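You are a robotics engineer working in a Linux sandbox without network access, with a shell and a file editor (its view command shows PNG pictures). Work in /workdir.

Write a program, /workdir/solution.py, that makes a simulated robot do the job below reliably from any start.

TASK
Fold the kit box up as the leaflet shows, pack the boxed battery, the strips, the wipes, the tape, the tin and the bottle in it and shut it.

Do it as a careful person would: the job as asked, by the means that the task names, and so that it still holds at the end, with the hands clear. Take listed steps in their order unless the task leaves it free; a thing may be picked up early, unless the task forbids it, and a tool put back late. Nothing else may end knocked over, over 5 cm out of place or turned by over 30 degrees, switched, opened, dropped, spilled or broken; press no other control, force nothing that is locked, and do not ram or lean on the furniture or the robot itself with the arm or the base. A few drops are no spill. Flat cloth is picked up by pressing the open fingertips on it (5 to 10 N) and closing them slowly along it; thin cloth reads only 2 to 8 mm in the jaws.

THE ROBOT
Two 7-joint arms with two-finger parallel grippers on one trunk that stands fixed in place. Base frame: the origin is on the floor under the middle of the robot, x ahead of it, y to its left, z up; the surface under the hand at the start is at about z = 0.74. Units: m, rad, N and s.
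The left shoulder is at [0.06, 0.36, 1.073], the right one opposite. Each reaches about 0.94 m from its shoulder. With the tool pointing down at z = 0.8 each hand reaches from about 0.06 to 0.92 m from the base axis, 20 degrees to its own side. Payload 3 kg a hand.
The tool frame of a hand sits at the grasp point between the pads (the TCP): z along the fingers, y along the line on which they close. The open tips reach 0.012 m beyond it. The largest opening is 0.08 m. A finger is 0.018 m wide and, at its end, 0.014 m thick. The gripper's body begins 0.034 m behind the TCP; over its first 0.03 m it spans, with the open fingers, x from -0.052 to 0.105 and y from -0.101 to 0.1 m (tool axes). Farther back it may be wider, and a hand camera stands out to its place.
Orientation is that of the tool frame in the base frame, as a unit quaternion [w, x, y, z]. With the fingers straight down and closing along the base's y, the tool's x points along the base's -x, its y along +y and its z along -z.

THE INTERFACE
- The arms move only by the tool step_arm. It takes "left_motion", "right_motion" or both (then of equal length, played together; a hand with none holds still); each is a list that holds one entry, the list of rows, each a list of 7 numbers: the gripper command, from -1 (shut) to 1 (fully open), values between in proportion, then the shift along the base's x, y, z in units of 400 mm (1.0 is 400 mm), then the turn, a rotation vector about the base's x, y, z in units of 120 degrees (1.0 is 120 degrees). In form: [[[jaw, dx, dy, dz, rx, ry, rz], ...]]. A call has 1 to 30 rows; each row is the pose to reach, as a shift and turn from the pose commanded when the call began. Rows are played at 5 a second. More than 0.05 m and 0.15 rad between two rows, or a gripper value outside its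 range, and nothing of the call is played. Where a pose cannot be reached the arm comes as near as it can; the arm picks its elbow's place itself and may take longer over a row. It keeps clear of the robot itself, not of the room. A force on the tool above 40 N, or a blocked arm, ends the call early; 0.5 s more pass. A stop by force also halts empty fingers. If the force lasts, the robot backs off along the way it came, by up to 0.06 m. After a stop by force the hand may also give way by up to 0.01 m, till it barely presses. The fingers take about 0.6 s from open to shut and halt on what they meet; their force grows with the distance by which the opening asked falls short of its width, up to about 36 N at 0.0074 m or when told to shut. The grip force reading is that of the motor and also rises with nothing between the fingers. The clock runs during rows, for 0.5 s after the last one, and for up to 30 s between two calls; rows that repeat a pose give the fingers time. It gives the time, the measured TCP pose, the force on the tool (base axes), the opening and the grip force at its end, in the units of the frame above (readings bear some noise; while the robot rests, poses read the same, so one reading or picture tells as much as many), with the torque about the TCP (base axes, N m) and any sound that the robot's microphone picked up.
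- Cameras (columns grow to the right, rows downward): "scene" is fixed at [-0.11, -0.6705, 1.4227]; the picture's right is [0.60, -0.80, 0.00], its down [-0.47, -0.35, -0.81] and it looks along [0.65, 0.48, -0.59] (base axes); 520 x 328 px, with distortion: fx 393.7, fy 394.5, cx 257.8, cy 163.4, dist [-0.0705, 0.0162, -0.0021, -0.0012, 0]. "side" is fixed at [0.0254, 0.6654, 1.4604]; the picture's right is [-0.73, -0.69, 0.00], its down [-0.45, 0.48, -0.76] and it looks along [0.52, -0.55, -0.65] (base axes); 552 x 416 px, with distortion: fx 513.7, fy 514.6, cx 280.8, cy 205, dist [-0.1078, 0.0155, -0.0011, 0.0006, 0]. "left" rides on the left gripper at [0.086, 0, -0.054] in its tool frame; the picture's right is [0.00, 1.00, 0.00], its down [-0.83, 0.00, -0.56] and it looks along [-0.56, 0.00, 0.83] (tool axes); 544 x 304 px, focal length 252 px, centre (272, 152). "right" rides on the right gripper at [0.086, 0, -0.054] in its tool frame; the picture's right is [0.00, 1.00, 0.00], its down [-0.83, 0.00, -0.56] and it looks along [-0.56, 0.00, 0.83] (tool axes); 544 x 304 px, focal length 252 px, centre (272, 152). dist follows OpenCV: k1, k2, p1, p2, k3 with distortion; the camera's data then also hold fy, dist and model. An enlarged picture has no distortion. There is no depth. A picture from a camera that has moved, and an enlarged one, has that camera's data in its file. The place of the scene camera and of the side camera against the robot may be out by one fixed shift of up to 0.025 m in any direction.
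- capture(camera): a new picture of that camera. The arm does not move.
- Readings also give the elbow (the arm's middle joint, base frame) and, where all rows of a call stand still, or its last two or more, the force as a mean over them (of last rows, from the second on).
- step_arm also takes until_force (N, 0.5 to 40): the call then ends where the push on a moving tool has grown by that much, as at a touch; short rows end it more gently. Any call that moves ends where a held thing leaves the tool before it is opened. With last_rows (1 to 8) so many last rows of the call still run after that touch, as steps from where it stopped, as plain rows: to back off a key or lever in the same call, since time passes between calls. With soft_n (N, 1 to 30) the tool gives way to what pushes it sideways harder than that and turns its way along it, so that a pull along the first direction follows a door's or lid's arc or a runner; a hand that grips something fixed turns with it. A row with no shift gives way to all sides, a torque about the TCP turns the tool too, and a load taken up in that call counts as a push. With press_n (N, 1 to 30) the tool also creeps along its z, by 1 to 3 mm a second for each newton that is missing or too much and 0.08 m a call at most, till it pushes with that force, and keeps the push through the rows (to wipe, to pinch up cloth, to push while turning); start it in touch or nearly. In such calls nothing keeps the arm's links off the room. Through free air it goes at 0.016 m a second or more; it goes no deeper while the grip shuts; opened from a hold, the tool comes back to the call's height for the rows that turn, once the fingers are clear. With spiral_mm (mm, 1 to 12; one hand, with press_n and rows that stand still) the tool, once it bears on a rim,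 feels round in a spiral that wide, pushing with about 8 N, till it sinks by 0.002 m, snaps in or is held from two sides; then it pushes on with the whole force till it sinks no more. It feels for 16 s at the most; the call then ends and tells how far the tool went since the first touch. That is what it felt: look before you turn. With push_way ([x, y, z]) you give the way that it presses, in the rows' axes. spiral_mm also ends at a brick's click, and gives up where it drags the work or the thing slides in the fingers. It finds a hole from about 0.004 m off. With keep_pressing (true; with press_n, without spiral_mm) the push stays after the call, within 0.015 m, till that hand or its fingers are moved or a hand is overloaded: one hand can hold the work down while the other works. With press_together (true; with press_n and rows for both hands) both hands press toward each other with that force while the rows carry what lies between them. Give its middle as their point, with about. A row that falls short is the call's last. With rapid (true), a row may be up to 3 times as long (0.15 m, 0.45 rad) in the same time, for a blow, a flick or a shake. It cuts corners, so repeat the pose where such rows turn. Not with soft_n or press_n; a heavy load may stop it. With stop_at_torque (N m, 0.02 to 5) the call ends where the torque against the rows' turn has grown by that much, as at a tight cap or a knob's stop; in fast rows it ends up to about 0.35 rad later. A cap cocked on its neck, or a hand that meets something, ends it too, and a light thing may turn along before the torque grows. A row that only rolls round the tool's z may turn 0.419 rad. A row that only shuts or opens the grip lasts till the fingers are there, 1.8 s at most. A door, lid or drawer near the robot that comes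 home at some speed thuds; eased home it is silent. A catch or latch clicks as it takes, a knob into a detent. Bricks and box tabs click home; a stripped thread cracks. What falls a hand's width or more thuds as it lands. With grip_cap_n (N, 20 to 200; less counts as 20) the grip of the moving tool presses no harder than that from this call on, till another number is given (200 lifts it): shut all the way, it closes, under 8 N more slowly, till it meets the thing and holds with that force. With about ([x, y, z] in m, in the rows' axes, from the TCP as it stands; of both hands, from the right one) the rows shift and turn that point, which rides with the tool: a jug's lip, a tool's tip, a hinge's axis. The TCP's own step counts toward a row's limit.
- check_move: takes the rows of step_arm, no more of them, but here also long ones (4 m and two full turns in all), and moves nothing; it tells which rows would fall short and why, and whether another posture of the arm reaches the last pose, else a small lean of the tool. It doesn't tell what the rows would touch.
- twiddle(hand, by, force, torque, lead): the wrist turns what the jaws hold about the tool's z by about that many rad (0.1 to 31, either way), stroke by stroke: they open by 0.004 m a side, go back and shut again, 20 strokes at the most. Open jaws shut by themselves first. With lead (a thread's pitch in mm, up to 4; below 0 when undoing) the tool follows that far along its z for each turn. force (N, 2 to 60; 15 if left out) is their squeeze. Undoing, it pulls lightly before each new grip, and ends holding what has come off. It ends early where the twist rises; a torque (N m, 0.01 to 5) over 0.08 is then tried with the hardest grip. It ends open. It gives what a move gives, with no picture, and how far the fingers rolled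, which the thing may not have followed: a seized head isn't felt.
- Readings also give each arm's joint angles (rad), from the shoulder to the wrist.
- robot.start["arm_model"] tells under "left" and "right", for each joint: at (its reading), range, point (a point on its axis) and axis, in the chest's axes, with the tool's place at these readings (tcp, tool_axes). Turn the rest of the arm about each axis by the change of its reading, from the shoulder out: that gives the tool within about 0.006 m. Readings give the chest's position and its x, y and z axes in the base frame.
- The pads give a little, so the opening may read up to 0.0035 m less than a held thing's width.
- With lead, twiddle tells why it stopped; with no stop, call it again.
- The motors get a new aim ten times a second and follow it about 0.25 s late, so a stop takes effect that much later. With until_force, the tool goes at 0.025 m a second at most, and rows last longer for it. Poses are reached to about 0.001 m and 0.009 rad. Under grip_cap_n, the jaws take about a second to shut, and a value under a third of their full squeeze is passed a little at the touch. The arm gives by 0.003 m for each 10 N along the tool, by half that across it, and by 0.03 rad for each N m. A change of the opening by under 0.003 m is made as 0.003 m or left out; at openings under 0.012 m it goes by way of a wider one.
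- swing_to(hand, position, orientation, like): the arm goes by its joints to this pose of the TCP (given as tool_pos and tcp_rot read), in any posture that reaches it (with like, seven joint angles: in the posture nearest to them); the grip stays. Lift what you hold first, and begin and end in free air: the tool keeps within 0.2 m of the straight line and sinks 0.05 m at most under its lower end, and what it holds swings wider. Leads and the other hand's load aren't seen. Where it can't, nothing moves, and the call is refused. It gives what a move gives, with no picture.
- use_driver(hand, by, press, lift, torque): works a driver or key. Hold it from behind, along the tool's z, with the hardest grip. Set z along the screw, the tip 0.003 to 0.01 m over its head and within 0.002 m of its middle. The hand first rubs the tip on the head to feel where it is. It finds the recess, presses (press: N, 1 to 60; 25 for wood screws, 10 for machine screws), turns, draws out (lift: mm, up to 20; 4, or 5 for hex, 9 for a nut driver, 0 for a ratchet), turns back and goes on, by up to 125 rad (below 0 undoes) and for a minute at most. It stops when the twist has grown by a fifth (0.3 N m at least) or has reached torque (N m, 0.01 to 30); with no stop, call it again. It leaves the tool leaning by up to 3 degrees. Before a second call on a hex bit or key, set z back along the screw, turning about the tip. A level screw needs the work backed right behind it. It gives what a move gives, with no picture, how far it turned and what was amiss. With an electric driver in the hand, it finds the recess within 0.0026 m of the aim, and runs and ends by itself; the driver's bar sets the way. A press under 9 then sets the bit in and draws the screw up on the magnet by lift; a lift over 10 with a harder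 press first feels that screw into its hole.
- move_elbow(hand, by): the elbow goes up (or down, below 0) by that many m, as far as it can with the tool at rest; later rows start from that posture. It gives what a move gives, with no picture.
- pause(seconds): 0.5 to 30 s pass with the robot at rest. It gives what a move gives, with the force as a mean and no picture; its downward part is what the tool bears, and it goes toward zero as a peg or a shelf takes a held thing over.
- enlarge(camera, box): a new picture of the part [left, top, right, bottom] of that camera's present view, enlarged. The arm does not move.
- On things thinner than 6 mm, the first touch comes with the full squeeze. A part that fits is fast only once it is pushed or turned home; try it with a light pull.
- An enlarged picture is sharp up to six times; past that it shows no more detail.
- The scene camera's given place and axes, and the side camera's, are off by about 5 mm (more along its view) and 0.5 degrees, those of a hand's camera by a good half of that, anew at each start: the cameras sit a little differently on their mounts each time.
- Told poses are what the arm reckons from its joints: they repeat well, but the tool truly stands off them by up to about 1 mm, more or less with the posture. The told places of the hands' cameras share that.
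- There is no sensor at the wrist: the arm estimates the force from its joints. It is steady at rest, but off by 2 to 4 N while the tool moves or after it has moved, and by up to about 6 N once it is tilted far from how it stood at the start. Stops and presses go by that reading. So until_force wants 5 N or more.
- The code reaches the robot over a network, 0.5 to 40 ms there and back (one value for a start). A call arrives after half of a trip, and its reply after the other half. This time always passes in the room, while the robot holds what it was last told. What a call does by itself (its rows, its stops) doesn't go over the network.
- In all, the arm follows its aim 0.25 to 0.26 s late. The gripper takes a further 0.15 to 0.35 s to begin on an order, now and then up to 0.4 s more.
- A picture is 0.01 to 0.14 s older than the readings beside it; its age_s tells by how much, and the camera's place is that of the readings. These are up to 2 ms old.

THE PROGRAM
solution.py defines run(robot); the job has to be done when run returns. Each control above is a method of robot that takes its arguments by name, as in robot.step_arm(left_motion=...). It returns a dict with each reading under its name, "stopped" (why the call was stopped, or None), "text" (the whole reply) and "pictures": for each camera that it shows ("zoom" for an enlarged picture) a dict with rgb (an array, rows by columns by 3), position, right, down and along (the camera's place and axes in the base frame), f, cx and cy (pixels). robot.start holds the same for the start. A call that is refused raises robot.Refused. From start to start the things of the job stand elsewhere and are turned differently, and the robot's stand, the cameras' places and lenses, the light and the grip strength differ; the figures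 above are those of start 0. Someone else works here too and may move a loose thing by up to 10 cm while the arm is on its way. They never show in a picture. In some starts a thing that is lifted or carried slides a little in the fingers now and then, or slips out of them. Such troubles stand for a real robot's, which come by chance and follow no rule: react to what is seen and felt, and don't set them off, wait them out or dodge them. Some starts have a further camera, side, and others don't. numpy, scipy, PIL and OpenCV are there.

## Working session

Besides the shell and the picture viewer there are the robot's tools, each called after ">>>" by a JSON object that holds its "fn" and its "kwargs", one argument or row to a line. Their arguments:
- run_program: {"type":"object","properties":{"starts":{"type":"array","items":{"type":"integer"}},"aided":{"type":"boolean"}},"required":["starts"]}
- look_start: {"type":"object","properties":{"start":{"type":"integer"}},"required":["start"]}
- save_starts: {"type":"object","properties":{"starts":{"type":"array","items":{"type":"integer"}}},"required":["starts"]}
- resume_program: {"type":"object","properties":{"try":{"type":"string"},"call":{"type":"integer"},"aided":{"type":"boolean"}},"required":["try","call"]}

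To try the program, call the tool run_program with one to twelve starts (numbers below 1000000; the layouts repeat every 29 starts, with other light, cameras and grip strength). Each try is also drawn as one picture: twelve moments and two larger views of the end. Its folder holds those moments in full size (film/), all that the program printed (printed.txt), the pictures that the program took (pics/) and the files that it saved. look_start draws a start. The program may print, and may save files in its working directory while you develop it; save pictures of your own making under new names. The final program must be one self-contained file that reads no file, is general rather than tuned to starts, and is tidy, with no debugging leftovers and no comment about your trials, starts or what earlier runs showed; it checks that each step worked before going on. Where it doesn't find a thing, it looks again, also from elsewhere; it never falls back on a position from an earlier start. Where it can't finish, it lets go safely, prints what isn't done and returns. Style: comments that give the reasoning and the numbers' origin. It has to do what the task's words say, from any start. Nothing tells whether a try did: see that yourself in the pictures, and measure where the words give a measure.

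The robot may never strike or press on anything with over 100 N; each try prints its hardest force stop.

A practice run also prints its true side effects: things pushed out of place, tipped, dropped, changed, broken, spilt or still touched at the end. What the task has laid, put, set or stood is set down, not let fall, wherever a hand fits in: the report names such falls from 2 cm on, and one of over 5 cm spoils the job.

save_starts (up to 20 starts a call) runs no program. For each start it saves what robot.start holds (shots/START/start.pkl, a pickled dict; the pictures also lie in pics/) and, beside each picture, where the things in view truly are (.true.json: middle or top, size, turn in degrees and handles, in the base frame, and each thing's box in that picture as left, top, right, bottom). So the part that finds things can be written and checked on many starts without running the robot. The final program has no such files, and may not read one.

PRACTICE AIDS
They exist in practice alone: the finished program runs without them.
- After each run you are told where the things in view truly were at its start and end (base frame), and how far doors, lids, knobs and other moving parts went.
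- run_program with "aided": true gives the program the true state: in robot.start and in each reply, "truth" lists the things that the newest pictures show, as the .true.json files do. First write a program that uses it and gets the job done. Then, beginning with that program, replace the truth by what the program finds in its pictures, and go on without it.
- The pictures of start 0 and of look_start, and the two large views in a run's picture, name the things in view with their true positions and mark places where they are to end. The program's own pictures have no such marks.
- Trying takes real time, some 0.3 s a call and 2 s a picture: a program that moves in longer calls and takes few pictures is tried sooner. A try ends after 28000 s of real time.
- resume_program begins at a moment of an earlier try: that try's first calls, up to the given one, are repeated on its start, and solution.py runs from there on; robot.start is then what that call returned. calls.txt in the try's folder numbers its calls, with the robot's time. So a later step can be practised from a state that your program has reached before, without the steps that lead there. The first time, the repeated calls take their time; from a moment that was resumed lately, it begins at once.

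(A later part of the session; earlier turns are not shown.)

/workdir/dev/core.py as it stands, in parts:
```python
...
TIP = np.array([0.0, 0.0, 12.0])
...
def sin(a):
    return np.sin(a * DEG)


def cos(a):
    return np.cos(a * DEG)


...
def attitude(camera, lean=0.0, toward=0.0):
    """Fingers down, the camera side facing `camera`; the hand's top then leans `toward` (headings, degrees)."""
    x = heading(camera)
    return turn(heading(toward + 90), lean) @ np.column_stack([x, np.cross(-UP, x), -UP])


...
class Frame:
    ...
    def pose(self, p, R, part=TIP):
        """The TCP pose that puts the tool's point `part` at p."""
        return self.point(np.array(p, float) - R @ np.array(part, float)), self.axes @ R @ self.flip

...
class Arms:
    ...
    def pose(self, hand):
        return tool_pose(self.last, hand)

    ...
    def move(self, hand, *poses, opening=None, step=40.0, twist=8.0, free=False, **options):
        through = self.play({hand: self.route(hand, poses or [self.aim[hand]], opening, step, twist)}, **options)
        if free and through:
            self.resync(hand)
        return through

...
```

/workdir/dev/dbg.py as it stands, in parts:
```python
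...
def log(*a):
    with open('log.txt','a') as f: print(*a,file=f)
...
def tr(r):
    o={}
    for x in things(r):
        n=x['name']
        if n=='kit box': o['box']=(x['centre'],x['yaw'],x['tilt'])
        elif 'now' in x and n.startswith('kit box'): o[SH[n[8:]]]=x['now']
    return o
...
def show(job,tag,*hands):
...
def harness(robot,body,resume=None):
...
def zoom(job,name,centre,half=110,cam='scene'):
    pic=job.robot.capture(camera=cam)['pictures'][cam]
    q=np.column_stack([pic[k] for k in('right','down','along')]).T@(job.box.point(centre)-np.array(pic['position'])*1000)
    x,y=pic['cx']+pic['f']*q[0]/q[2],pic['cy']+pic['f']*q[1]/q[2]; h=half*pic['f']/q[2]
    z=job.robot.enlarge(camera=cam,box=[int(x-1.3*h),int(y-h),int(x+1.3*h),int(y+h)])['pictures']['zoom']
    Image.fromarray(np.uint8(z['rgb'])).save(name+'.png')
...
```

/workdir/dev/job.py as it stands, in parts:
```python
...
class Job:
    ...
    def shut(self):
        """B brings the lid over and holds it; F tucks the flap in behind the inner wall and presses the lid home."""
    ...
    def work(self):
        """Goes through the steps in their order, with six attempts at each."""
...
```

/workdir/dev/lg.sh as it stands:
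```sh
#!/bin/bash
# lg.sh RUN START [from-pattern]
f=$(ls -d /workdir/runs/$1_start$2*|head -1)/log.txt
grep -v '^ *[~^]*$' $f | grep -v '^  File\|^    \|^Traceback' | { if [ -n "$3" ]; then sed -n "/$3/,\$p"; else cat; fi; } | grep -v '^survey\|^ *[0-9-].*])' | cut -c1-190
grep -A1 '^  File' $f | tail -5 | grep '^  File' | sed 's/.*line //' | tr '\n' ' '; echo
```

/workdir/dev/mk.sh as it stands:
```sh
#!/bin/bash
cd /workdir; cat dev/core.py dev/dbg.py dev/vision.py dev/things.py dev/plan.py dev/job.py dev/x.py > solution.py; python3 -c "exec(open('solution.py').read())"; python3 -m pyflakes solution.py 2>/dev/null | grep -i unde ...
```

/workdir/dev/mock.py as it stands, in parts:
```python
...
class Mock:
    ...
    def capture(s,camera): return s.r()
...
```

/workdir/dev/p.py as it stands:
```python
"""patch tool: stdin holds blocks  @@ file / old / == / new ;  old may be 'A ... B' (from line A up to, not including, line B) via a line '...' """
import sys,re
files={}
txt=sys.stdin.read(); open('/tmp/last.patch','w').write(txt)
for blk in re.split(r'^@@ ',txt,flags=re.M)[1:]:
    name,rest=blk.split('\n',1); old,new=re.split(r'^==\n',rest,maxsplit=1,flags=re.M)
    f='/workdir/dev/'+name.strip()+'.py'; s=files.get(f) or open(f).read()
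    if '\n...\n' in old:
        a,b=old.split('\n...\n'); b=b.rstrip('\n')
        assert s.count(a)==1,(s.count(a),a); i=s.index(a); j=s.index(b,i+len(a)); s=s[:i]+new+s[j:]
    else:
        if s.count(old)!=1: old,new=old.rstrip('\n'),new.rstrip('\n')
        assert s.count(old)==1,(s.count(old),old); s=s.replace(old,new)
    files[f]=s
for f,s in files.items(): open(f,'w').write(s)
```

```bash
cd /workdir; cat dev/things.py dev/plan.py; grep -n 'def shut' -A75 dev/job_v3_straddle.py
```

```text
# ---------------------------------------------------------------- the things to pack

# Length, width and height, and the colour that gives each away.
ITEMS = {'battery': (102, 48, 17, 'black'), 'strips': (70, 40, 16, 'purple'), 'wipes': (58, 46, 18, 'green'),
         'tape': (44, 44, 20, 'orange'), 'tin': (40, 40, 18, 'white'), 'bottle': (70, 30, 18, 'blue')}
ROUND = ('tape', 'tin')
Spot = collections.namedtuple('Spot', 'middle yaw score')


def footprints(name, yaw):
    """The item's convex parts seen from above, about its middle; the bottle is a body and a cap."""
    length, width = ITEMS[name][:2]
    if name in ROUND:
        return [np.array([heading(a) * width / 2 for a in range(0, 360, 15)])]
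    parts = ((-35, 15, 15), (15, 35, 7)) if name == 'bottle' else ((-length / 2, length / 2, width / 2),)
    return [block((a, b), (-half, half), (0,)) @ turn(UP, yaw).T for a, b, half in parts]


def colours(view):
    r, g, b = cv2.split(view.rgb)
    light = view.light + 0.1
    plain = np.ptp(view.rgb, axis=2) < 0.13
    return dict(black=plain & (view.light < 0.53), dark=plain & (view.light < 0.68),
                purple=np.minimum(r, b) - g > 0.1 * light, green=g - np.maximum(r, b) > 0.14 * light,
                orange=(view.warmth > 0.66 * light) & (r - g > 0.33 * light), blue=(b - g > 0.22 * light) & (g > r),
                white=(view.light > 1.33) & (abs(view.warmth) < 0.2 * light), glare=view.light > 1.55)


def filled(mask, convex=False):
    """The mask with its cracks closed and its holes filled."""
    mask = cv2.morphologyEx(np.uint8(mask), cv2.MORPH_CLOSE, np.ones((3 + 2 * convex,) * 2, np.uint8))
    for outline in cv2.findContours(mask, cv2.RETR_EXTERNAL, cv2.CHAIN_APPROX_SIMPLE)[0]:
        cv2.fillPoly(mask, [cv2.convexHull(outline) if convex else outline], 1)
    return mask


def fit_item(view, name, evidence, middle, yaws, cell, reach):
    """Slides the item's outline over the picture as seen from above on the level of the item's top."""
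    length, _, height, _ = ITEMS[name]
    top = middle + UP * height / 2
    shrink = 1 - height / (view.place[2] - top[2] + height)
    slant = (view.place - top)[:2] * (1 - shrink)
    n, m = int((length * 0.56 + min(np.linalg.norm(slant), 45) + 6) / cell), int(reach / cell)
    steps = np.arange(-n - m, n + m + 1) * cell
    plan = view.plan(evidence, top[0] + steps, top[1] + steps, top[2])
    best, rim = Spot(middle, 0, -1), np.ones((2 * round(4.4 / cell) + 1,) * 2, np.uint8)
    for yaw in yaws:
        face, body = np.zeros((2, 2 * n + 1, 2 * n + 1), np.uint8)
        for part in footprints(name, yaw):
            for image, corners in ((face, part[:, :2]), (body, np.vstack([part[:, :2], part[:, :2] * shrink + slant]))):
                cv2.fillConvexPoly(image, cv2.convexHull(np.int32((corners[:, ::-1] / cell + n) * 16)), 1, shift=4)
        # The sides of the tin and the bottle are about as grey as the table, so they tell nothing.
        inside, around = face if name in ('tin', 'bottle') else body, cv2.dilate(body, rim) - body
        score = cv2.matchTemplate(plan, np.float32(inside / inside.sum() - around / max(around.sum(), 1)), cv2.TM_CCORR) / 2
        i, j = np.unravel_index(score.argmax(), score.shape)
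        if score[i, j] > best.score:
            best = Spot(middle + np.array([i - m, j - m, 0]) * cell, yaw, float(score[i, j]))
    return best


def find_item(view, name, level, near=None, radius=np.inf, key=None):
    """Every place where the picture shows the item lying on the given level, with a score of up to 1."""
    length, width, height = ITEMS[name][:3]
    key = key or ITEMS[name][3]
    if view.colours is None:
        view.colours = colours(view)
    has = view.colours
    # The cartons bear white print and an orange stripe; the tape's top may be lost in glare.
    main = (has[key] | has['glare'] & ~has['white'] if name == 'tape' else has[key]) & view.free
    more = False if name in ROUND else has['white'] if name == 'bottle' else has['orange'] | has['white']
    seeds = filled(main, convex=key in ('orange', 'purple', 'green', 'dark'))
    evidence = np.where(filled(seeds | more & view.free), 1, -1) * view.free
    _, _, stats, centres = cv2.connectedComponentsWithStats(seeds)
    spots = []
    for area, centre in zip(stats[1:, 4], centres[1:]):
        middle = view.ground(centre, level + height / 2)
        size = area * (view.depth(middle) / view.f) ** 3 * view.f / (view.place[2] - middle[2]) / (300 if key == 'blue' else length * width)
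        if area < 12 or not 0.3 < size < 4 or near is not None and np.linalg.norm((middle - near)[:2]) > radius + length / 2:
            continue
        turns = [0] if name in ROUND else np.arange(0, 360 if name == 'bottle' else 180, 10)
        spot = fit_item(view, name, evidence, middle, turns, 2.5, 35)
        for span in (6, 2) if spot.score > 0.35 else ():
            turns = [0] if name in ROUND else spot.yaw + np.linspace(-span, span, 5)
            spot = fit_item(view, name, evidence, spot.middle, turns, 0.8, 5)
        steps, top = np.arange(-38, 39, 2.0), spot.middle + UP * height / 2
        if name != 'tin' or view.plan(has['blue'], top[0] + steps, top[1] + steps, top[2]).mean() < 0.005:
            spots.append(spot)
    # Black turns to dark grey in a reflection, but shadows are dark grey too: the better of both readings counts.
    spots = sorted(spots + (find_item(view, name, level, near, radius, 'dark') if key == 'black' else []), key=lambda s: -s.score)
    return [spot for k, spot in enumerate(spots) if all(np.linalg.norm(spot.middle - s.middle) > 25 for s in spots[:k])]


def agree(views, name, levels, possible):
    """Where the pictures agree that the item lies: on a wrong level it shifts from view to view, as look-alikes do."""
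    best = (-1, None)
    for level in levels:
        spots = [(spot, view) for view in views for spot in find_item(view, name, level) if spot.score > 0.45 and possible(spot.middle)]
        for spot, _ in spots:
            group = [(other, view) for other, view in spots if np.linalg.norm(other.middle - spot.middle) < 14]
            weight = sum(other.score - 0.55 - np.linalg.norm(other.middle - spot.middle) / 150 for other, _ in group) - 0.05 * (level > TABLE)
            if weight > best[0] and any(other.score > 0.7 for other, _ in group):
                best = weight, max(group, key=lambda g: g[0].score - np.linalg.norm(g[0].middle - g[1].place) / 2000)[0]
    return best[1]


# ---------------------------------------------------------------- the room

class Leaflet:
    """The leaflet's stand: a wedge, 193 mm deep and 265 mm high, behind the foot of its printed face."""

    def __init__(self, a, b, level):
        self.half, self.middle = np.linalg.norm(b - a) / 2, np.r_[(a + b) / 2, level]
        self.axes = turn(UP, np.degrees(np.arctan2(*(b - a)[::-1])) - 90)

    def gap(self, points):
        """How far each point is from it, at least."""
        deep, aside, high = np.moveaxis((points - self.middle) @ self.axes, -1, 0)
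        slope = (abs(deep - 96.5) - 96.5 * (1 - high / 265)) * cos(20)
        return np.where((slope > 0) & (abs(aside) > self.half), np.hypot(slope, abs(aside) - self.half),
                        np.maximum(slope, abs(aside) - self.half))


def find_leaflet(views, box):
    """Seen from above, only the foot of the big white sheet lies at the same place in all the pictures."""
    level, cell = box.origin[2], 3.0
    xs, ys, points, votes = np.arange(box.origin[0], 1250, cell), np.arange(-650, 650, cell), [], 0
    for view in views:
        white = view.plan(filled((view.light > 1.33) & (abs(view.warmth) < 0.2 * view.light) & view.free), xs, ys, level) > 0.5
        white = cv2.morphologyEx(np.uint8(white), cv2.MORPH_OPEN, np.ones((3, 3), np.uint8))
        _, labels, stats, _ = cv2.connectedComponentsWithStats(white)
        sheet = (labels > 0) & (stats[labels, 4] * cell ** 2 > 8000)
        first, free = sheet.argmax(0), view.plan(view.free, xs, ys, level) > 0.99
        points += [(xs[i] - cell / 2, ys[j]) for j, i in enumerate(first) if i > 3 and free[i - 3, j]]
        votes = votes + np.where(sheet, 1, -1) * free
    points, best = np.array(points).reshape(-1, 2), []
    for angle in np.arange(-35, 35, 1.0) if len(points) else ():
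        across = points @ heading(angle)[:2]
        counts, bins = np.histogram(across, np.arange(0, 1500, 3))
        peak = bins[np.convolve(counts, [1, 1, 1], 'same').argmax()] + 1.5
        best = max(best, points[abs(across - peak) < 5], key=len)
    if len(best) < 60:
        return None
    # Seen edge-on, the sheet seems to go on beyond its foot. The foot is the 420 mm with the most votes just behind that line.
    line = np.polyfit(best[:, 1], best[:, 0], 1)
    votes = votes[np.clip(np.int32((np.polyval(line, ys) - xs[0]) / cell) + 3, 0, len(xs) - 1), np.arange(len(ys))]
    votes = np.convolve(votes, np.ones(round(420 / cell)), 'valid')
    likely = ys[np.flatnonzero(votes > 0.98 * votes.max())]
    return Leaflet(*[np.array([np.polyval(line, y), y]) for y in (likely[0], likely[-1] + 420)], level)


def find_table_edge(views, box):
    """The table's near edge, as (x at y = 0, slope): a long step in brightness, at the same place in all the pictures."""
    xs, ys = np.arange(190, box.origin[0] - 40, 2.0), np.arange(-560, 440, 5.0)
    steps, best = [], (0, None)
    for view in views:
        plain = cv2.erode(np.uint8(view.free & ~view.card), np.ones((5, 5), np.uint8))
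        light = np.where(view.plan(plain, xs, ys, box.origin[2]) > 0.99, view.plan(view.light, xs, ys, box.origin[2]), np.nan)
        steps.append(np.nan_to_num(np.clip(abs(light[4:] - light[:-4]) - 0.02, 0, 0.08)))
    for slope in np.arange(-0.1, 0.101, 0.01):
        shear = np.float32([[1, 0, 0], [-slope * 2.5, 1, -slope * ys[0] / 2]])
        score = sum(np.sqrt(cv2.warpAffine(step, shear, step.shape[::-1]).sum(1)) for step in steps)
        best = max(best, (score.max(), (xs[2 + score.argmax()], slope)), key=lambda b: b[0])
    return best[1]


def find_clutter(views, box, leaflet, edge, items):
    """Whatever else stands on the table, as columns of points: places where no picture shows the plain top."""
    xs, ys = np.arange(edge[0] + 30, 1000, 12.0), np.arange(-850, 750, 12.0)
    odd = seen = 0
    for view in views:
        free = view.plan(view.free, xs, ys, TABLE) > 0.99
        other = (np.ptp(view.rgb, axis=2) > 0.25 * view.light) | (abs(view.light - 1) > 0.35)
        odd, seen = odd + free * (view.plan(filled(other), xs, ys, TABLE) > 0.5), seen + free
    cells = block(xs, ys, (TABLE,))[((odd == seen) & (seen > 1)).ravel()]
    cells = cells[(leaflet.gap(cells) > 40) & (Floor({}).gap(box.local(cells)) > 25)]
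    for name, spot in items.items():
        cells = cells[np.linalg.norm(cells - spot.middle, axis=1) > ITEMS[name][0] * 0.6 + 25]
    return np.vstack([cells + UP * w for w in (20, 70, 130)])


# ---------------------------------------------------------------- making room

# Where the finger comes down beside each panel's free edge (u range, v range).
FINGER_ROOM = {'near side': ((156, 182), (-85, 85)), 'far side': ((-182, -156), (-85, 50)),
               'near wing': ((143, 176), (238, 286)), 'far wing': ((-169, -143), (192, 292)),
               'front': ((-16, 16), (-240, -194)), 'flap': ((-20, 20), (348, 378))}
# Where each step takes a hand (0: F, 1: B) farthest out and nearest to the leaflet: fingertips and camera's heading.
FAR_WORK = (('far side', 0, (-173, 35, 0), 0), ('far front ear', 0, (-108, -124, 20), -90), ('far back ear', 1, (-108, 124, 20), 90),
            ('near wing', 0, (-82, 140, 0), -90), ('far wing', 1, (-160, 276, 0), 0),
            ('lid', 0, (-60, 40, 10), -90), ('lid', 1, (-60, 40, 10), -90), ('lid', 1, (-40, -26, 10), 0))
# Where they come nearest to the shoulders.
NEAR_WORK = (('near front ear', 0, (108, -124, 0)), ('near wing', 1, (166, 274, 0)), ('lid', 1, (0, 300, 0)))
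# With the fingers straight down at the table, the wrist gets about 805 mm from the shoulder's axis.
REACH = 785


class Floor:
    """The part of the table that the box covers with these folds, and that the fingers need at the panels to be folded."""

    def __init__(self, folds=None, to_fold=()):
        free, origin = np.ones((400, 500), np.uint8), Frame(0, 0, 0)
        card = [] if folds is None else [origin.local(s) for s in solids(origin, folds)]
        for corners in card + [block(*FINGER_ROOM[n], (0,)) for n in to_fold if n in FINGER_ROOM]:
            cv2.fillConvexPoly(free, cv2.convexHull(np.int32(np.round(corners[:, 1::-1] / 2 + 200))), 0)
        self.map = np.minimum(cv2.distanceTransform(free, cv2.DIST_L2, 5), 500) * 2

    def gap(self, local):
        cell = np.clip(np.int32(np.round(local[..., :2] / 2 + 200)), 0, (399, 499))
        return self.map[cell[..., 0], cell[..., 1]]


def item_points(name, spot):
    """Points round the item's top."""
    points = np.vstack(footprints(name, spot.yaw))
    if name not in ROUND:
        points = np.vstack([points * (1 - k) + np.roll(points, shift, 0) * k for k in (0, 0.25, 0.5, 0.75) for shift in (1, 2)])
    return points + spot.middle + UP * ITEMS[name][2] / 2


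def box_points(place, folds):
    frames = unfold(place, folds)
    points = [RIMS[name][0] @ R.T + t for name, (R, t) in frames.items()]
    return np.vstack(points + [block(range(-90, 91, 20), range(150, 300, 20), (0,)) @ frames['lid'][0].T + frames['lid'][1]])


def slide_way(start, goal, share):
    """Places (x, y, yaw) on the way from one to the other."""
    return start + (goal - start) * share


def plan_place(box, folds, to_fold, leaflet, edge, span, items, misses):
    """The best place to work on the box, away from those where the arms fell short, and the items that lie in the way."""
    square, may_move = 0 if box.mirror else 180, 'near side' not in to_fold
    now = np.r_[box.origin[:2], square + wrap(box.yaw - square)]
    places = np.vstack([now, block(np.arange(380, 650, 8), np.arange(-168, 170, 12), square + np.arange(-12, 13, 3)) if may_move else now])
    side = np.array([-1.0 if box.mirror else 1.0, 1])

    def spin(points, yaws):
        c, s = cos(yaws)[:, None], sin(yaws)[:, None]
        return np.stack([c * points[..., 0] - s * points[..., 1], s * points[..., 0] + c * points[..., 1]], -1)

    def placed(local, where=places):
        local = np.array(local, float)
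        flat = spin(local[:, :2] * side, where[:, 2]) + where[:, None, :2]
        return np.concatenate([flat, np.broadcast_to(TABLE + local[:, 2:], flat.shape[:2] + (1,))], -1)

    def on_table(local):
        points = placed(local)
        return (points[..., 0] - edge[0] - edge[1] * points[..., 1]).min(1)

    def short(value, needed, wanted):
        # The place that the box has is judged 6 mm more leniently, or it would be moved again and again.
        return 100 * (value + 6 * (np.arange(len(value)) == 0) < needed) + np.maximum(wanted - value, 0) / 12

    work = [(HANDS[int(k != box.mirror)], p, camera) for name, k, p, camera in FAR_WORK if name in to_fold]
    cost = short(leaflet.gap(placed(np.vstack([hand_corners(p, attitude(camera)) for _, p, camera in work]))).min(1), 10, 25)
    cost += short(on_table([(106, -89, 0), (106, 89, 0), (70, 300, 0)]), 10, 30)
    ends = placed([(0, -195, 0), (0, 340, 0)])[..., 1]
    cost += short(np.minimum(ends - span[0], span[1] - ends).min(1), -60, -20)
    for hand in HANDS:
        wrists = placed([p for mine, p, _ in work if mine == hand])[..., :2]
        cost += 1.5 * short(REACH - np.linalg.norm(wrists - SHOULDERS[hand], axis=2).max(1), 0, 60)
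    for name, k, p in NEAR_WORK:
        reach = np.linalg.norm(placed([p])[:, 0, :2] - SHOULDERS[HANDS[int(k != box.mirror)]], axis=1)
        cost += 1.5 * short(reach, 266, 310) * (name in to_fold)
    # Turned too far one way, the arms would meet at the far side; the other way and close to the trunk, at the near wing.
    askew = (places[:, 2] - square) * side[0]
    cost += 100 * (abs(askew - 5) > 11.5) + 30 * (askew > (places[:, 0] - 395) / 8) * ('near wing' in to_fold)
    cost += (askew / 8) ** 2 + ((places[:, 1] * side[0] - 50) / 80) ** 2
    # Close to its shoulder, B's wrist swings out into F's way to the far side.
    cost += 30 * (np.linalg.norm(places[:, :2] - SHOULDERS[HANDS[not box.mirror]], axis=1) < 510) * ('far side' in to_fold)
    cost += sum(60 * np.exp(-((places[:, :2] - miss[:2]) ** 2).sum(1) / 40 ** 2) for miss in misses)
    cost[0] -= 4 if 'far side' in to_fold else 10
    best = np.argsort(cost)[:1500]
    places, cost = places[best], cost[best]

    # Card that starts nearer than 8 mm to something must only not come any nearer.
    body, room, shares = Floor(folds), Floor(None, to_fold if may_move else to_fold[:1]), np.linspace(0, 1, 9)
    outline = box.local(box_points(box, folds))[::6]
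    gaps = np.array([leaflet.gap(placed(outline, slide_way(now, places, k))).min(1) for k in shares])
    cost += 20 * np.maximum(np.minimum(gaps[0] - 1, 8) - gaps, 0).max(0)
    blocked = {}
    for name, spot in items.items():
        def gap(floor, where):
            return floor.gap(spin(item_points(name, spot)[:, :2] - where[:, None, :2], -where[:, 2]) * side).min(1)
        gaps = np.array([gap(body, slide_way(now, places, k)) for k in shares])
        blocked[name] = (gaps.min(0) < np.clip(gaps[0] - 1, 1, 8)) & (best != 0) | (gap(room, places) < 4)
        cost += 5 * blocked[name]
    k = cost.argmin()
    return Frame(*places[k], box.mirror) if best[k] else box, [name for name in items if blocked[name][k]], cost[k]
840:    def shut(self):
841-        """B brings the lid over and holds it; F tucks the flap in behind the inner wall and presses the lid home."""
842-        arms, F, B = self.arms, self.F, self.B
843-        R, toe, heel, flap = attitude(-90, 45, -90), TIP - [9, 0, 0], TIP + [9, 0, 0], self.folds['flap']
844-
845-        def pushing(back, lid, r, lean, opening):
846-            outer = back + lid < 90 or lean < 180 - back - lid
847-            return self.on_lid(back, lid, r, attitude(0, lean, 90), [0, opening / 2 + 13 * outer, 0]) + (opening,)
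848-
849-        def tucking(lid, flap, off=0):
850-            def along(a):
851-                return np.array([0, cos(a), sin(a)])
852-            p = [0, 89, 51.5] + 168 * along(90 + lid) + 26 * along(90 + lid + flap) + (1.5 + off) * along(lid + flap)
853-            return self.box.pose(p, attitude(-90, 25, -90), toe)
854-
855-        way = [(slope - 6, 6, 0, min(35, 60 - slope * 0.6), 0) for slope in (17, 25, 35, 45, 60, 75, 88)]
856-        way += [(89, lid, 152, 8, 0) for lid in (12, 25, 38, 50)]
857-        now = self.folds['back'] + self.folds['lid']
858-        way = [state for state in way if state[0] + state[1] > min(now - 18, 138)]
859-        p, Q = self.box.unpose(pushing(*way[0]))
860-        self.hover({F: ((0, -110), R, 0), B: (p + [0, 30, 0], Q, 0)}, max(220, self.top() + 30))
861-        self.check()
862-        at = self.box.pose
863-        # F is a stop before the front wall, or B's push would slide the box.
864-        self.descend(F, [0, -100, 45], R, toe)
865-        arms.move(F, at([0, -91, 45], R, toe), step=3)
866-        self.descend(B, p + [0, 30, 0], Q)
867-        arms.move(B, *[pushing(*state) for state in way], step=11)
868-        show(self, 'over', B, F)  # DEV
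869-        # B opens as it goes down the lid, till its rear finger stands behind the back wall as the stop for F's push.
870-        arms.move(B, *[pushing(90, *state) for state in ((52, 148, 10, 20), (54, 140, 12, 40), (56, 130, 14, 60), (60, 112, 17, 80),
871-                                                        (66, 88, 21, 80), (72, 62, 24, 80), (72, 74.5, 23.5, 80))], step=6, twist=3)
872-        show(self, 'straddle', B, F)  # DEV
873-        arms.move(F, at([0, -115, 48], R, toe), tucking(72, flap, 30), step=15)
874-        arms.move(F, tucking(72, flap, 5), step=8)
875-        arms.move(F, *[tucking(*state) for state in ((72, flap), (72, max(flap, 85)), (72, 95), (73, 106), (75, 106), (77.5, 104))], step=2)
876-        show(self, 'tucked', F, B)  # DEV
877-        arms.move(B, pushing(90, 78, 75, 18, 80), step=3)
878-        show(self, 'follow', B, F)  # DEV
879-        p, Q = self.tip(F)
880-        arms.move(F, at(p + [0, -20, 4], Q), step=5)
881-        arms.move(F, at(p + [0, -20, 45], Q), at([0, -62, 98], Q, heel), step=15)
882-        show(self, 'off flap', F, B)  # DEV
883-        arms.move(F, *[at([0, -66, h], Q, heel) for h in (80, 53)], step=2.5)
884-        show(self, 'pressed', F, B)  # DEV
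885-        arms.pause(5)
886-        p, R = self.tip(B)
887-        arms.move(B, at(p + [0, 0, 25], R), at(p + [0, 110, 70], R), step=20)
888-        arms.move(F, at([0, -66, 62], Q, heel), step=3)
889-        self.folds.update(GUESSES['lid'][0])
890-        self.stand_back()
891-        arms.pause(5)
892-        if not self.is_shut():
893-            raise Upset('the lid has not stayed shut')
894-
895-    def is_shut(self):
896-        slope, likeness = lid_slope(self.inspect(*GUESSES['lid']), self.box)
897-        log('lid slope', slope, round(likeness, 2))  # DEV
898-        return likeness > 0.8 and slope > 178
899-
900-    # ------------------------------------------------------------ the whole
901-
902-    def let_go(self):
903-        """Sets down what a hand still holds and takes both hands clear."""
904-        arms = self.arms
905-        for hand in HANDS:
906-            arms.aim[hand] = arms.pose(hand)
907-            name = self.held.get(hand)
908-            if name and arms.holds(hand):
909-                p, R = self.items[name].middle + UP * (GRIP_HEIGHT - ITEMS[name][2] / 2), arms.pose(hand)[1]
910-                self.travel(hand, np.r_[p[:2], TABLE + 72], R)
911-                self.lower(hand, p + UP * 9 * abs(R[2, 0]) - R @ TIP, R)
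912-            elif name:
913-                del self.items[name]
914-                self.dropped.add(name)
915-            if arms.jaw[hand] < arms.opening(hand) - 0.7:
```

```bash
cd /workdir; cat > dev/x.py <<'E'
def body(j):
    j.work()
def body2(j):
    j.attempt=0
    log('==== lid'); j.shut(); log('OK')
def run(robot):
    if robot.start['clock']>100: harness(robot,body2,('075_start298',537))
    else: harness(robot,body)
E
bash dev/mk.sh; bash dev/lg.sh 075 298 '==== count' | head -40
```

```text
05:07:24
==== count #533 t=923
plan [531.  37.] 180 [] -10.0
   unwound right [-1.6  0.6  2.   2.4 -0.4  1.2  0.8] [ 0.6 -0.2 -0.2  2.5  0.   1.1  0.4]
#537 inspect share 0.97 +-0.5 moved [0.3, 0.9],-0.4 err [1.1, 1.1],-0.1 inner=92/88 front=88/89 top=88/91 near wing=96/88
count battery [0.75, 0.88]
count strips [0.86, 0.86]
count wipes [0.82, 0.74]
count tape [0.87, 0.87]
count tin [0.73, 0.53]
count bottle [0.9, 0.87]
==== lid #537 t=932
plan [531.  36.] 180 [] -10.0
#540 check share 0.85 +-0.9 moved [-0.8, -0.5],-0.0 err [0.3, 0.6],-0.2
#545 over: t=952 r(0.3,-11.0,150.0) F(-0,2,-0) op0.0 l(-0.2,-97.6,38.3) F(-1,-1,-0) op0.0 lid=48
#546 straddle: t=958 r(-0.2,55.9,59.7) F(-0,2,0) op79.9 l(-0.2,-98.0,38.3) F(-1,-1,-0) op0.0 back=91 lid=71
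#549 tucked: t=965 l(0.2,-84.5,57.8) F(-0,-1,1) op0.0 r(-0.2,55.6,60.2) F(1,2,-0) op80.0 flap=99 lid=75 back=87
#550 follow: t=966 r(0.1,54.6,56.2) F(0,2,1) op79.9 l(-0.1,-84.4,58.1) F(-1,-1,1) op0.0 lid=81
#552 off flap: t=970 l(0.4,-54.3,101.0) F(0,0,0) op0.0 r(0.0,54.5,56.4) F(0,1,0) op80.0 flap=92
   #553 left hand out of reach, approached as far as the arm can: row 9 (row 9: the arm would meet the other arm; short by 0.005 m and 0.0 rad)
!!!! UPSET Upset('out of reach') ['shut', 'move', 'play']
==== lid #553 t=972
   unwound left [ 2.1  1.  -1.8  2.3  0.9  1.5 -0.2] [ 0.6 -0.2 -0.1  2.4  0.1  1.1  0.4]
#559 inspect share 0.99 +-0.5 moved [0.6, -0.1],0.1 err [0.8, 0.5],0.1 inner=92/89 near wing=96/88 back=51 lid=46/48
lid slope 185.5 0.13
plan [468. 108.] 180 [] 0.7
#563 check share 0.91 +-0.6 moved [0.6, -1.8],-0.0 err [1.5, -1.3],-0.2
#565 pinched: t=995 r(109.5,49.9,22.4) F(1,3,3) op2.7 off(3,0,0d,tilt3) RBe=93 back=23 Rwing=106 lid=44
#566 slid: t=999 r(109.1,49.7,22.4) F(1,-1,-1) op2.7 off(2,0,1d,tilt3) 
#570 inspect share 0.66 +-0.5 moved [3.0, 1.5],0.3 err [2.0, 1.5],-0.1 inner=92/89 front=88/89 back=46 lid=43/43
#570 inspect share 0.64 +-0.6 moved [2.9, 1.4],0.1 err [1.9, 1.4],-0.2 inner=92/89
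!!!! UPSET Upset('the box is not seen as it should be') ['make_room', 'inspect']
==== lid #570 t=1005
#575 inspect share 0.97 +-0.5 moved [2.4, 1.5],0.5 err [1.4, 1.5],0.1 inner=92/89 front=88/89 flap=78/75 back=24 lid=43/43
lid slope 171.0 0.21
plan [466. 106.] 180 [] -9.2
#578 check share 0.82 +-0.7 moved [-0.8, -1.2],-0.0 err [0.6, 0.3],0.1
#582 over: t=1026 r(-0.2,-11.4,152.8) F(-1,-1,4) op0.0 l(-0.3,-97.8,38.6) F(-2,-1,-1) op0.0 flap=75 lid=85 Lwing=131
   #583 STOP stopped in row 24 (right hand): the force on the tool passed its limit at 49 N (the readings are from after the stop); the commanded pose is now the measured on
!!!! UPSET Upset('stopped in row 24 (right hand): the force on the tool passed its limit at 49 N (the readings are from a ['shut', 'move', 'play']
==== lid #583 t=1031
```

>>> {"fn": "resume_program", "kwargs": {
  "try": "075_start298",
  "call": 537,
  "aided": true
}}

```text
start 298: the program ran to its end; ended at 1008 s after 39 calls; force stops 0; side effects: none; picture: runs/076_start298/film.png
truly, at the start (base frame, m): kit box middle [0.549, 0.063, 0.741], turned 160.0 degrees; boxed battery middle [0.433, 0.406, 0.748], turned -141.0 degrees; kit box inside top [0.548, 0.061, 0.743], turned 160.0 degrees; strips middle [0.693, -0.464, 0.748], turned 87.0 degrees; wipes middle [0.812, 0.311, 0.749], turned -90.0 degrees; tape middle [0.525, -0.369, 0.75], turned 156.0 degrees; tin middle [0.378, 0.248, 0.749], turned -166.0 degrees; bottle middle [0.757, -0.341, 0.749], turned 87.0 degrees; kit box wall top middle [0.597, 0.197, 0.741], turned to -0.0 degrees (shut 90.0, open 0.0); kit box inner wall middle [0.607, 0.223, 0.741], turned to -0.0 degrees (shut 90.0, open 0.0); kit box front wall middle [0.588,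 0.17, 0.741], turned to -0.0 degrees (shut 90.0, open 0.0); kit box left lid wing middle [0.585, -0.192, 0.741], turned to 0.0 degrees (shut 90.0, open 0.0); kit box left front ear middle [0.712, 0.125, 0.741], turned to -0.0 degrees (shut 90.0, open 0.0); kit box lid flap middle [0.436, -0.245, 0.741], turned to 0.0 degrees (shut 90.0, open 0.0); kit box right front ear middle [0.464, 0.216, 0.741], turned to -0.0 degrees (shut 90.0, open 0.0); kit box lid middle [0.472, -0.147, 0.741], turned to 0.0 degrees (shut 90.0, open 0.0)
truly, at the end (base frame, m): kit box middle [0.535, 0.017, 0.741], turned 180.0 degrees; boxed battery middle [0.575, 0.039, 0.751], turned 179.0 degrees; kit box inside top [0.535, 0.015, 0.743], turned 180.0 degrees; strips middle [0.541, -0.028, 0.751], turned 90.0 degrees; wipes middle [0.49, 0.009, 0.752], turned 0.0 degrees; tape middle [0.483, 0.062, 0.753], turned -115.0 degrees; tin middle [0.482, -0.044, 0.752], turned 104.0 degrees; bottle middle [0.596, -0.027, 0.752], turned 89.0 degrees; kit box lid flap middle [0.535, -0.042, 0.943], turned to 79.8 degrees (shut 90.0, open 0.0); kit box right lid wing middle [0.432, -0.063, 0.861], turned to 88.6 degrees (shut 90.0, open 0.0); kit box lid middle [0.534, -0.083, 0.863], turned to 51.6 degrees (shut 90.0, open 0.0); kit box wall top middle [0.535, 0.103, 0.791], turned to 90.8 degrees (shut 90.0, open 0.0); kit box right front ear middle [0.458, 0.103, 0.767], turned to 89.6 degrees (shut 90.0, open 0.0); kit box front wall middle [0.535, 0.106, 0.767], turned to 89.4 degrees (shut 90.0, open 0.0); kit box inner wall middle [0.535, 0.099, 0.767], turned to 88.4 degrees (shut 90.0, open 0.0); kit box right back ear middle [0.456, -0.069, 0.767], turned to 88.7 degrees (shut 90.0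, open 0.0)
truly, parts that move: kit box wall top turns from 90 (shut) to 0 (open) degrees: -0 at the start, -0.3 to 96.3 on the way, 90.8 at the end; kit box inner wall turns from 90 (shut) to 0 (open) degrees: -0 at the start, -2.9 to 108.5 on the way, 88.4 at the end; kit box front wall turns from 90 (shut) to 0 (open) degrees: -0 at the start, -0.7 to 91 on the way, 89.4 at the end; kit box left lid wing turns from 90 (shut) to 0 (open) degrees: 0 at the start, 0 to 159.5 on the way, 91 at the end; kit box left front ear turns from 90 (shut) to 0 (open) degrees: -0 at the start, -22.8 to 150.3 on the way, 89.6 at the end; kit box lid flap turns from 90 (shut) to 0 (open) degrees: 0 at the start, 0 to 135.8 on the way, 79.8 at the end; kit box right front ear turns from 90 (shut) to 0 (open) degrees: -0 at the start, -43.8 to 149.9 on the way, 89.6 at the end; kit box lid turns from 90 (shut) to 0 (open) degrees: 0 at the start, -0.9 to 84.7 on the way, 51.6 at the end
```

```bash
cd /workdir; cat runs/076_start298/log.txt | cut -c1-260; cat runs/076_start298/calls.txt | tail -42 | cut -c1-120
```

```text
==== lid
#540 check share 0.76 +-0.8 moved [-0.8, -0.5],0.1 err [0.3, 0.6],-0.1
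#545 slid down: t=952 r(0.8,106.4,34.5) F(1,2,-0) op0.0 l(-0.1,-97.5,38.2) F(1,-0,1) op0.0 top=91 front=89 back=82 inner=88 RFe=90 LFe=90 RBe=94 LBe=93
     {'flap': (74.2, 544), 'top': (91.0, 545), 'lid': (6.1, 544), 'front': (89.4, 545), 'inner': (88.2, 545), 'Lwing': (93.8, 544), 'RFe': (89.6, 545), 'LFe': (89.6, 545), 'back': (81.5, 545), 'RBe': (94.3, 545), 'LBe': (93.3, 545)}
#547 upright: t=954 r(0.4,98.8,35.2) F(0,4,-2) op0.0 l(0.1,-98.2,38.0) F(-0,-2,-0) op0.0 back=87
     {'top': (91.0, 547), 'front': (89.5, 547), 'inner': (88.2, 547), 'RFe': (89.6, 547), 'LFe': (89.6, 547), 'back': (87.0, 547), 'RBe': (94.3, 547), 'LBe': (93.3, 547)}
#549 turned: t=961 r(-0.1,102.4,37.8) F(1,2,1) op0.0 l(0.2,-97.8,38.3) F(0,-1,1) op0.0 off(-4,-1,1d,tilt0) back=91
     {'top': (90.9, 549), 'front': (89.5, 549), 'inner': (88.3, 549), 'RFe': (89.6, 549), 'LFe': (89.6, 549), 'back': (90.6, 549), 'RBe': (94.3, 549), 'LBe': (93.9, 549)}
#551 palm: t=963 r(-0.0,103.9,33.9) F(0,1,1) op0.0 l(0.2,-97.8,38.3) F(0,-1,1) op0.0 off(-4,-1,1d,tilt0) flap=74
     {'flap': (73.8, 551), 'top': (90.9, 551), 'front': (89.4, 551), 'inner': (88.3, 551), 'RFe': (89.6, 551), 'LFe': (89.6, 551), 'back': (90.6, 551), 'RBe': (94.3, 551)}
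#555 tucked: t=970 l(-0.3,-84.3,57.5) F(-0,-1,1) op0.0 r(0.2,104.0,33.9) F(0,1,1) op0.0 off(-4,-1,1d,tilt0) flap=104
#557 follow: t=972 r(-0.2,103.4,33.4) F(7,9,26) op0.0 l(-0.4,-84.4,58.1) F(-1,-2,1) op0.0 off(-4,-1,1d,tilt0) 
#560 off flap: t=975 l(-1.4,-67.2,103.4) F(2,-30,6) op0.0 r(-1.4,110.6,32.1) F(7,29,25) op0.0 off(-5,-1,1d,tilt5) back=86 flap=136 RBe=89 LBe=89 lid=78
#562 pressed: t=980 l(-3.4,-71.7,61.4) F(1,-27,10) op0.0 r(-2.7,109.2,32.7) F(4,22,26) op0.0 off(-7,0,1d,tilt2) flap=129 lid=85
   unwound left [ 2.3  0.6 -1.9  2.4  0.6  1.3 -0. ] [ 0.6 -0.2 -0.1  2.4  0.1  1.1  0.4]
#576 inspect share 0.98 +-0.5 moved [-2.3, 19.6],0.2 err [1.2, 0.2],-0.2 near back ear=95/89 inner=92/88 flap=80/80 near wing=96/89 back=53 lid=50/52
lid slope 181.0 0.15
Traceback (most recent call last):
  File "solution.py", line 390, in harness
    try: body(job)
         ~~~~^^^^^
  File "solution.py", line 1943, in body2
    log('==== lid'); j.shut(); log('OK')
                     ~~~~~~^^
  File "solution.py", line 1854, in shut
    raise Upset('the lid has not stayed shut')
<run_path>.Upset: the lid has not stayed shut

535 931.8 s swing_to
536 931.8 s capture
537 931.8 s capture
538 935.8 s step_arm
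539 935.8 s capture
540 935.9 s capture
541 938.7 s step_arm
542 940.0 s step_arm
543 942.1 s step_arm
544 948.6 s step_arm
545 952.3 s step_arm
546 952.4 s check_move
547 954.2 s step_arm
548 954.3 s check_move
549 960.6 s step_arm
550 960.6 s check_move
551 963.3 s step_arm
552 963.3 s check_move
553 965.0 s step_arm
554 966.3 s step_arm
555 970.4 s step_arm
556 970.4 s check_move
557 971.7 s step_arm
558 971.7 s check_move
559 973.2 s step_arm
560 975.1 s step_arm
561 975.1 s check_move
562 979.5 s step_arm
563 979.5 s check_move
564 985.0 s pause
565 987.1 s step_arm
566 988.2 s step_arm
567 989.3 s step_arm
568 992.8 s step_arm
569 996.8 s swing_to
570 998.7 s step_arm
571 1004.2 s pause
572 1005.3 s step_arm
573 1006.5 s step_arm
574 1007.6 s step_arm
575 1007.6 s capture
576 1007.6 s capture
```

View /workdir/runs/076_start298/film.png

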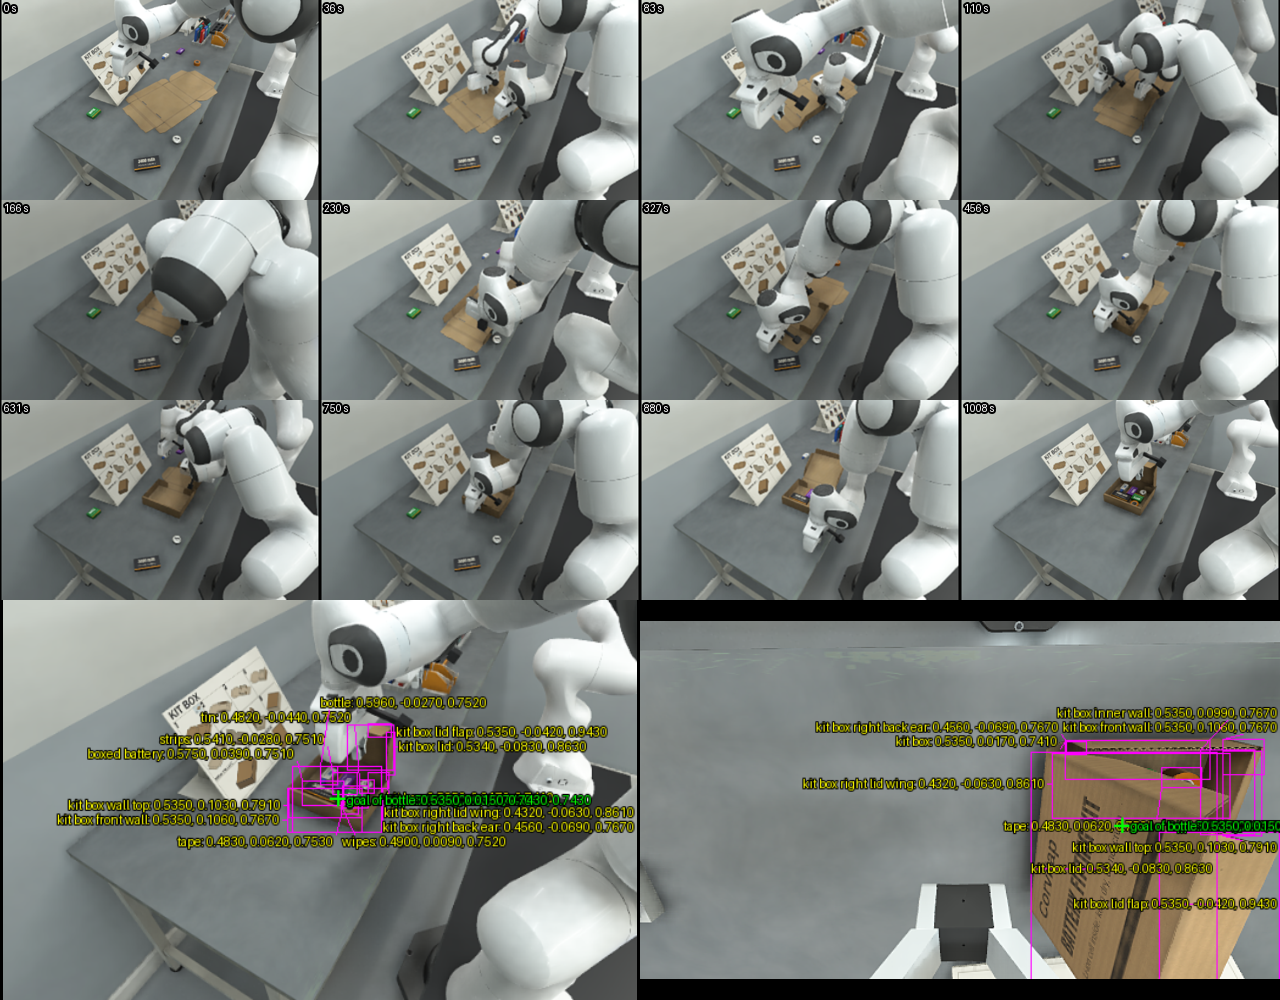

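```bash
cd /workdir; cat >> dev/dbg.py <<'E'
def peek(job,name=None):
    for cam in ('scene','side','left','right'):
        try: job.robot.capture(camera=cam)
        except Exception: continue
        t=tr(job.robot.reply)
        if 'lid' in t: break
    log('     peek',cam,{k:v for k,v in t.items() if k in('lid','back','flap','Lwing','Rwing')})
    if name: zoom(job,name,[0,0,50],130)
E
python3 dev/p.py <<'E'
@@ job
        def behind(back, w, camera=90, lean=40):
...
        def tucking(lid, flap, off=0):
==
        def behind(back, w, camera=90, lean=40):
            """A corner of the shut fingers against the back wall, at the height w: turning about it doesn't drag the box."""
            off = 45 * cos(back) + (52 - w) * max(sin(-lean), 0)
            return self.box.pose([0, 90.5 + off, w], attitude(camera, lean, 90), TIP + [-9, 13, 0])

@@ job
        way += [behind(a, max(28, 50 * sin(a) - 14)) for a in np.linspace(back, 90, 8)]
==
        way += [behind(a, max(33, 50 * sin(a) - 8)) for a in np.linspace(back, 90, 8)]
@@ job
        arms.move(B, *[behind(90, 38, 90 - 15 * k, 40 - 2 * k) for k in range(7)], twist=4)
...
        arms.move(F, at([0, -115, 48], R, toe), tucking(72, flap, 30), step=15)
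==
        arms.move(B, *[behind(90, 42, 90 - 15 * k, 40 - 2 * k) for k in range(7)], twist=4)
        show(self, 'turned', B, F); peek(self)  # DEV
        arms.move(B, *[behind(90, w, 0, lean) for w, lean in ((42, 20), (39, 10), (36, -1.5))], twist=3, step=3)
        show(self, 'palm', B, F); peek(self, 'palm')  # DEV
@@ job
        show(self, 'tucked', F, B)  # DEV
        arms.move(B, behind(90, 24, 0, 0), step=3)
        show(self, 'follow', B, F)  # DEV
==
        show(self, 'tucked', F, B); peek(self)  # DEV
        arms.move(B, behind(90, 36, 0, -7.5), twist=2)
        show(self, 'follow', B, F); peek(self, 'follow')  # DEV
@@ job
        show(self, 'off flap', F, B)  # DEV
==
        show(self, 'off flap', F, B); peek(self)  # DEV
E
bash dev/mk.sh
```

```text
05:32:15
```

>>> {"fn": "resume_program", "kwargs": {
  "try": "075_start298",
  "call": 537,
  "aided": true
}}

```text
start 298: the program ran to its end; ended at 978 s after 34 calls; force stops 1, the hardest at 44 N; side effects: kitbox back is still touched; kitbox lid is still touched; picture: runs/077_start298/film.png
truly, at the start (base frame, m): kit box middle [0.549, 0.063, 0.741], turned 160.0 degrees; boxed battery middle [0.433, 0.406, 0.748], turned -141.0 degrees; kit box inside top [0.548, 0.061, 0.743], turned 160.0 degrees; strips middle [0.693, -0.464, 0.748], turned 87.0 degrees; wipes middle [0.812, 0.311, 0.749], turned -90.0 degrees; tape middle [0.525, -0.369, 0.75], turned 156.0 degrees; tin middle [0.378, 0.248, 0.749], turned -166.0 degrees; bottle middle [0.757, -0.341, 0.749], turned 87.0 degrees; kit box wall top middle [0.597, 0.197, 0.741], turned to -0.0 degrees (shut 90.0, open 0.0); kit box inner wall middle [0.607, 0.223, 0.741], turned to -0.0 degrees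 (shut 90.0, open 0.0); kit box front wall middle [0.588, 0.17, 0.741], turned to -0.0 degrees (shut 90.0, open 0.0); kit box left lid wing middle [0.585, -0.192, 0.741], turned to 0.0 degrees (shut 90.0, open 0.0); kit box left front ear middle [0.712, 0.125, 0.741], turned to -0.0 degrees (shut 90.0, open 0.0); kit box lid flap middle [0.436, -0.245, 0.741], turned to 0.0 degrees (shut 90.0, open 0.0); kit box right front ear middle [0.464, 0.216, 0.741], turned to -0.0 degrees (shut 90.0, open 0.0); kit box lid middle [0.472, -0.147, 0.741], turned to 0.0 degrees (shut 90.0, open 0.0)
truly, at the end (base frame, m): kit box middle [0.535, 0.038, 0.741], turned -180.0 degrees; boxed battery middle [0.574, 0.063, 0.751], turned 180.0 degrees; kit box inside top [0.535, 0.036, 0.743], turned -180.0 degrees; strips middle [0.541, -0.003, 0.751], turned 90.0 degrees; wipes middle [0.489, 0.031, 0.752], turned 0.0 degrees; tape middle [0.482, 0.084, 0.753], turned -114.0 degrees; tin middle [0.482, -0.02, 0.752], turned 105.0 degrees; bottle middle [0.595, -0.003, 0.752], turned 89.0 degrees; kit box back wall middle [0.536, -0.053, 0.767], turned to 87.5 degrees (shut 90.0, open 0.0); kit box lid flap middle [0.535, 0.114, 0.811], turned to 90.4 degrees (shut 90.0, open 0.0); kit box wall top middle [0.535, 0.124, 0.791], turned to 94.9 degrees (shut 90.0, open 0.0); kit box right back ear middle [0.457, -0.046, 0.767], turned to 94.3 degrees (shut 90.0, open 0.0); kit box lid middle [0.535, 0.028, 0.811], turned to 78.8 degrees (shut 90.0, open 0.0); kit box front wall middle [0.535, 0.127, 0.767], turned to 89.4 degrees (shut 90.0, open 0.0); kit box left back ear middle [0.614, -0.046, 0.767], turned to 93.4 degrees (shut 90.0, open 0.0); kit box right lid wing middle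 [0.433, 0.035, 0.793], turned to 88.5 degrees (shut 90.0, open 0.0)
truly, parts that move: kit box wall top turns from 90 (shut) to 0 (open) degrees: -0 at the start, -0 to 94.9 on the way, 94.9 at the end; kit box inner wall turns from 90 (shut) to 0 (open) degrees: -0 at the start, -0 to 88.2 on the way, 88.2 at the end; kit box front wall turns from 90 (shut) to 0 (open) degrees: -0 at the start, -0 to 89.5 on the way, 89.4 at the end; kit box left lid wing turns from 90 (shut) to 0 (open) degrees: 0 at the start, 0 to 93.8 on the way, 93.7 at the end; kit box left front ear turns from 90 (shut) to 0 (open) degrees: -0 at the start, -0 to -0 on the way, -0 at the end; kit box lid flap turns from 90 (shut) to 0 (open) degrees: 0 at the start, 0 to 103.8 on the way, 90.4 at the end; kit box right front ear turns from 90 (shut) to 0 (open) degrees: -0 at the start, -0 to -0 on the way, -0 at the end; kit box lid turns from 90 (shut) to 0 (open) degrees: 0 at the start, -0.2 to 78.9 on the way, 78.8 at the end
```

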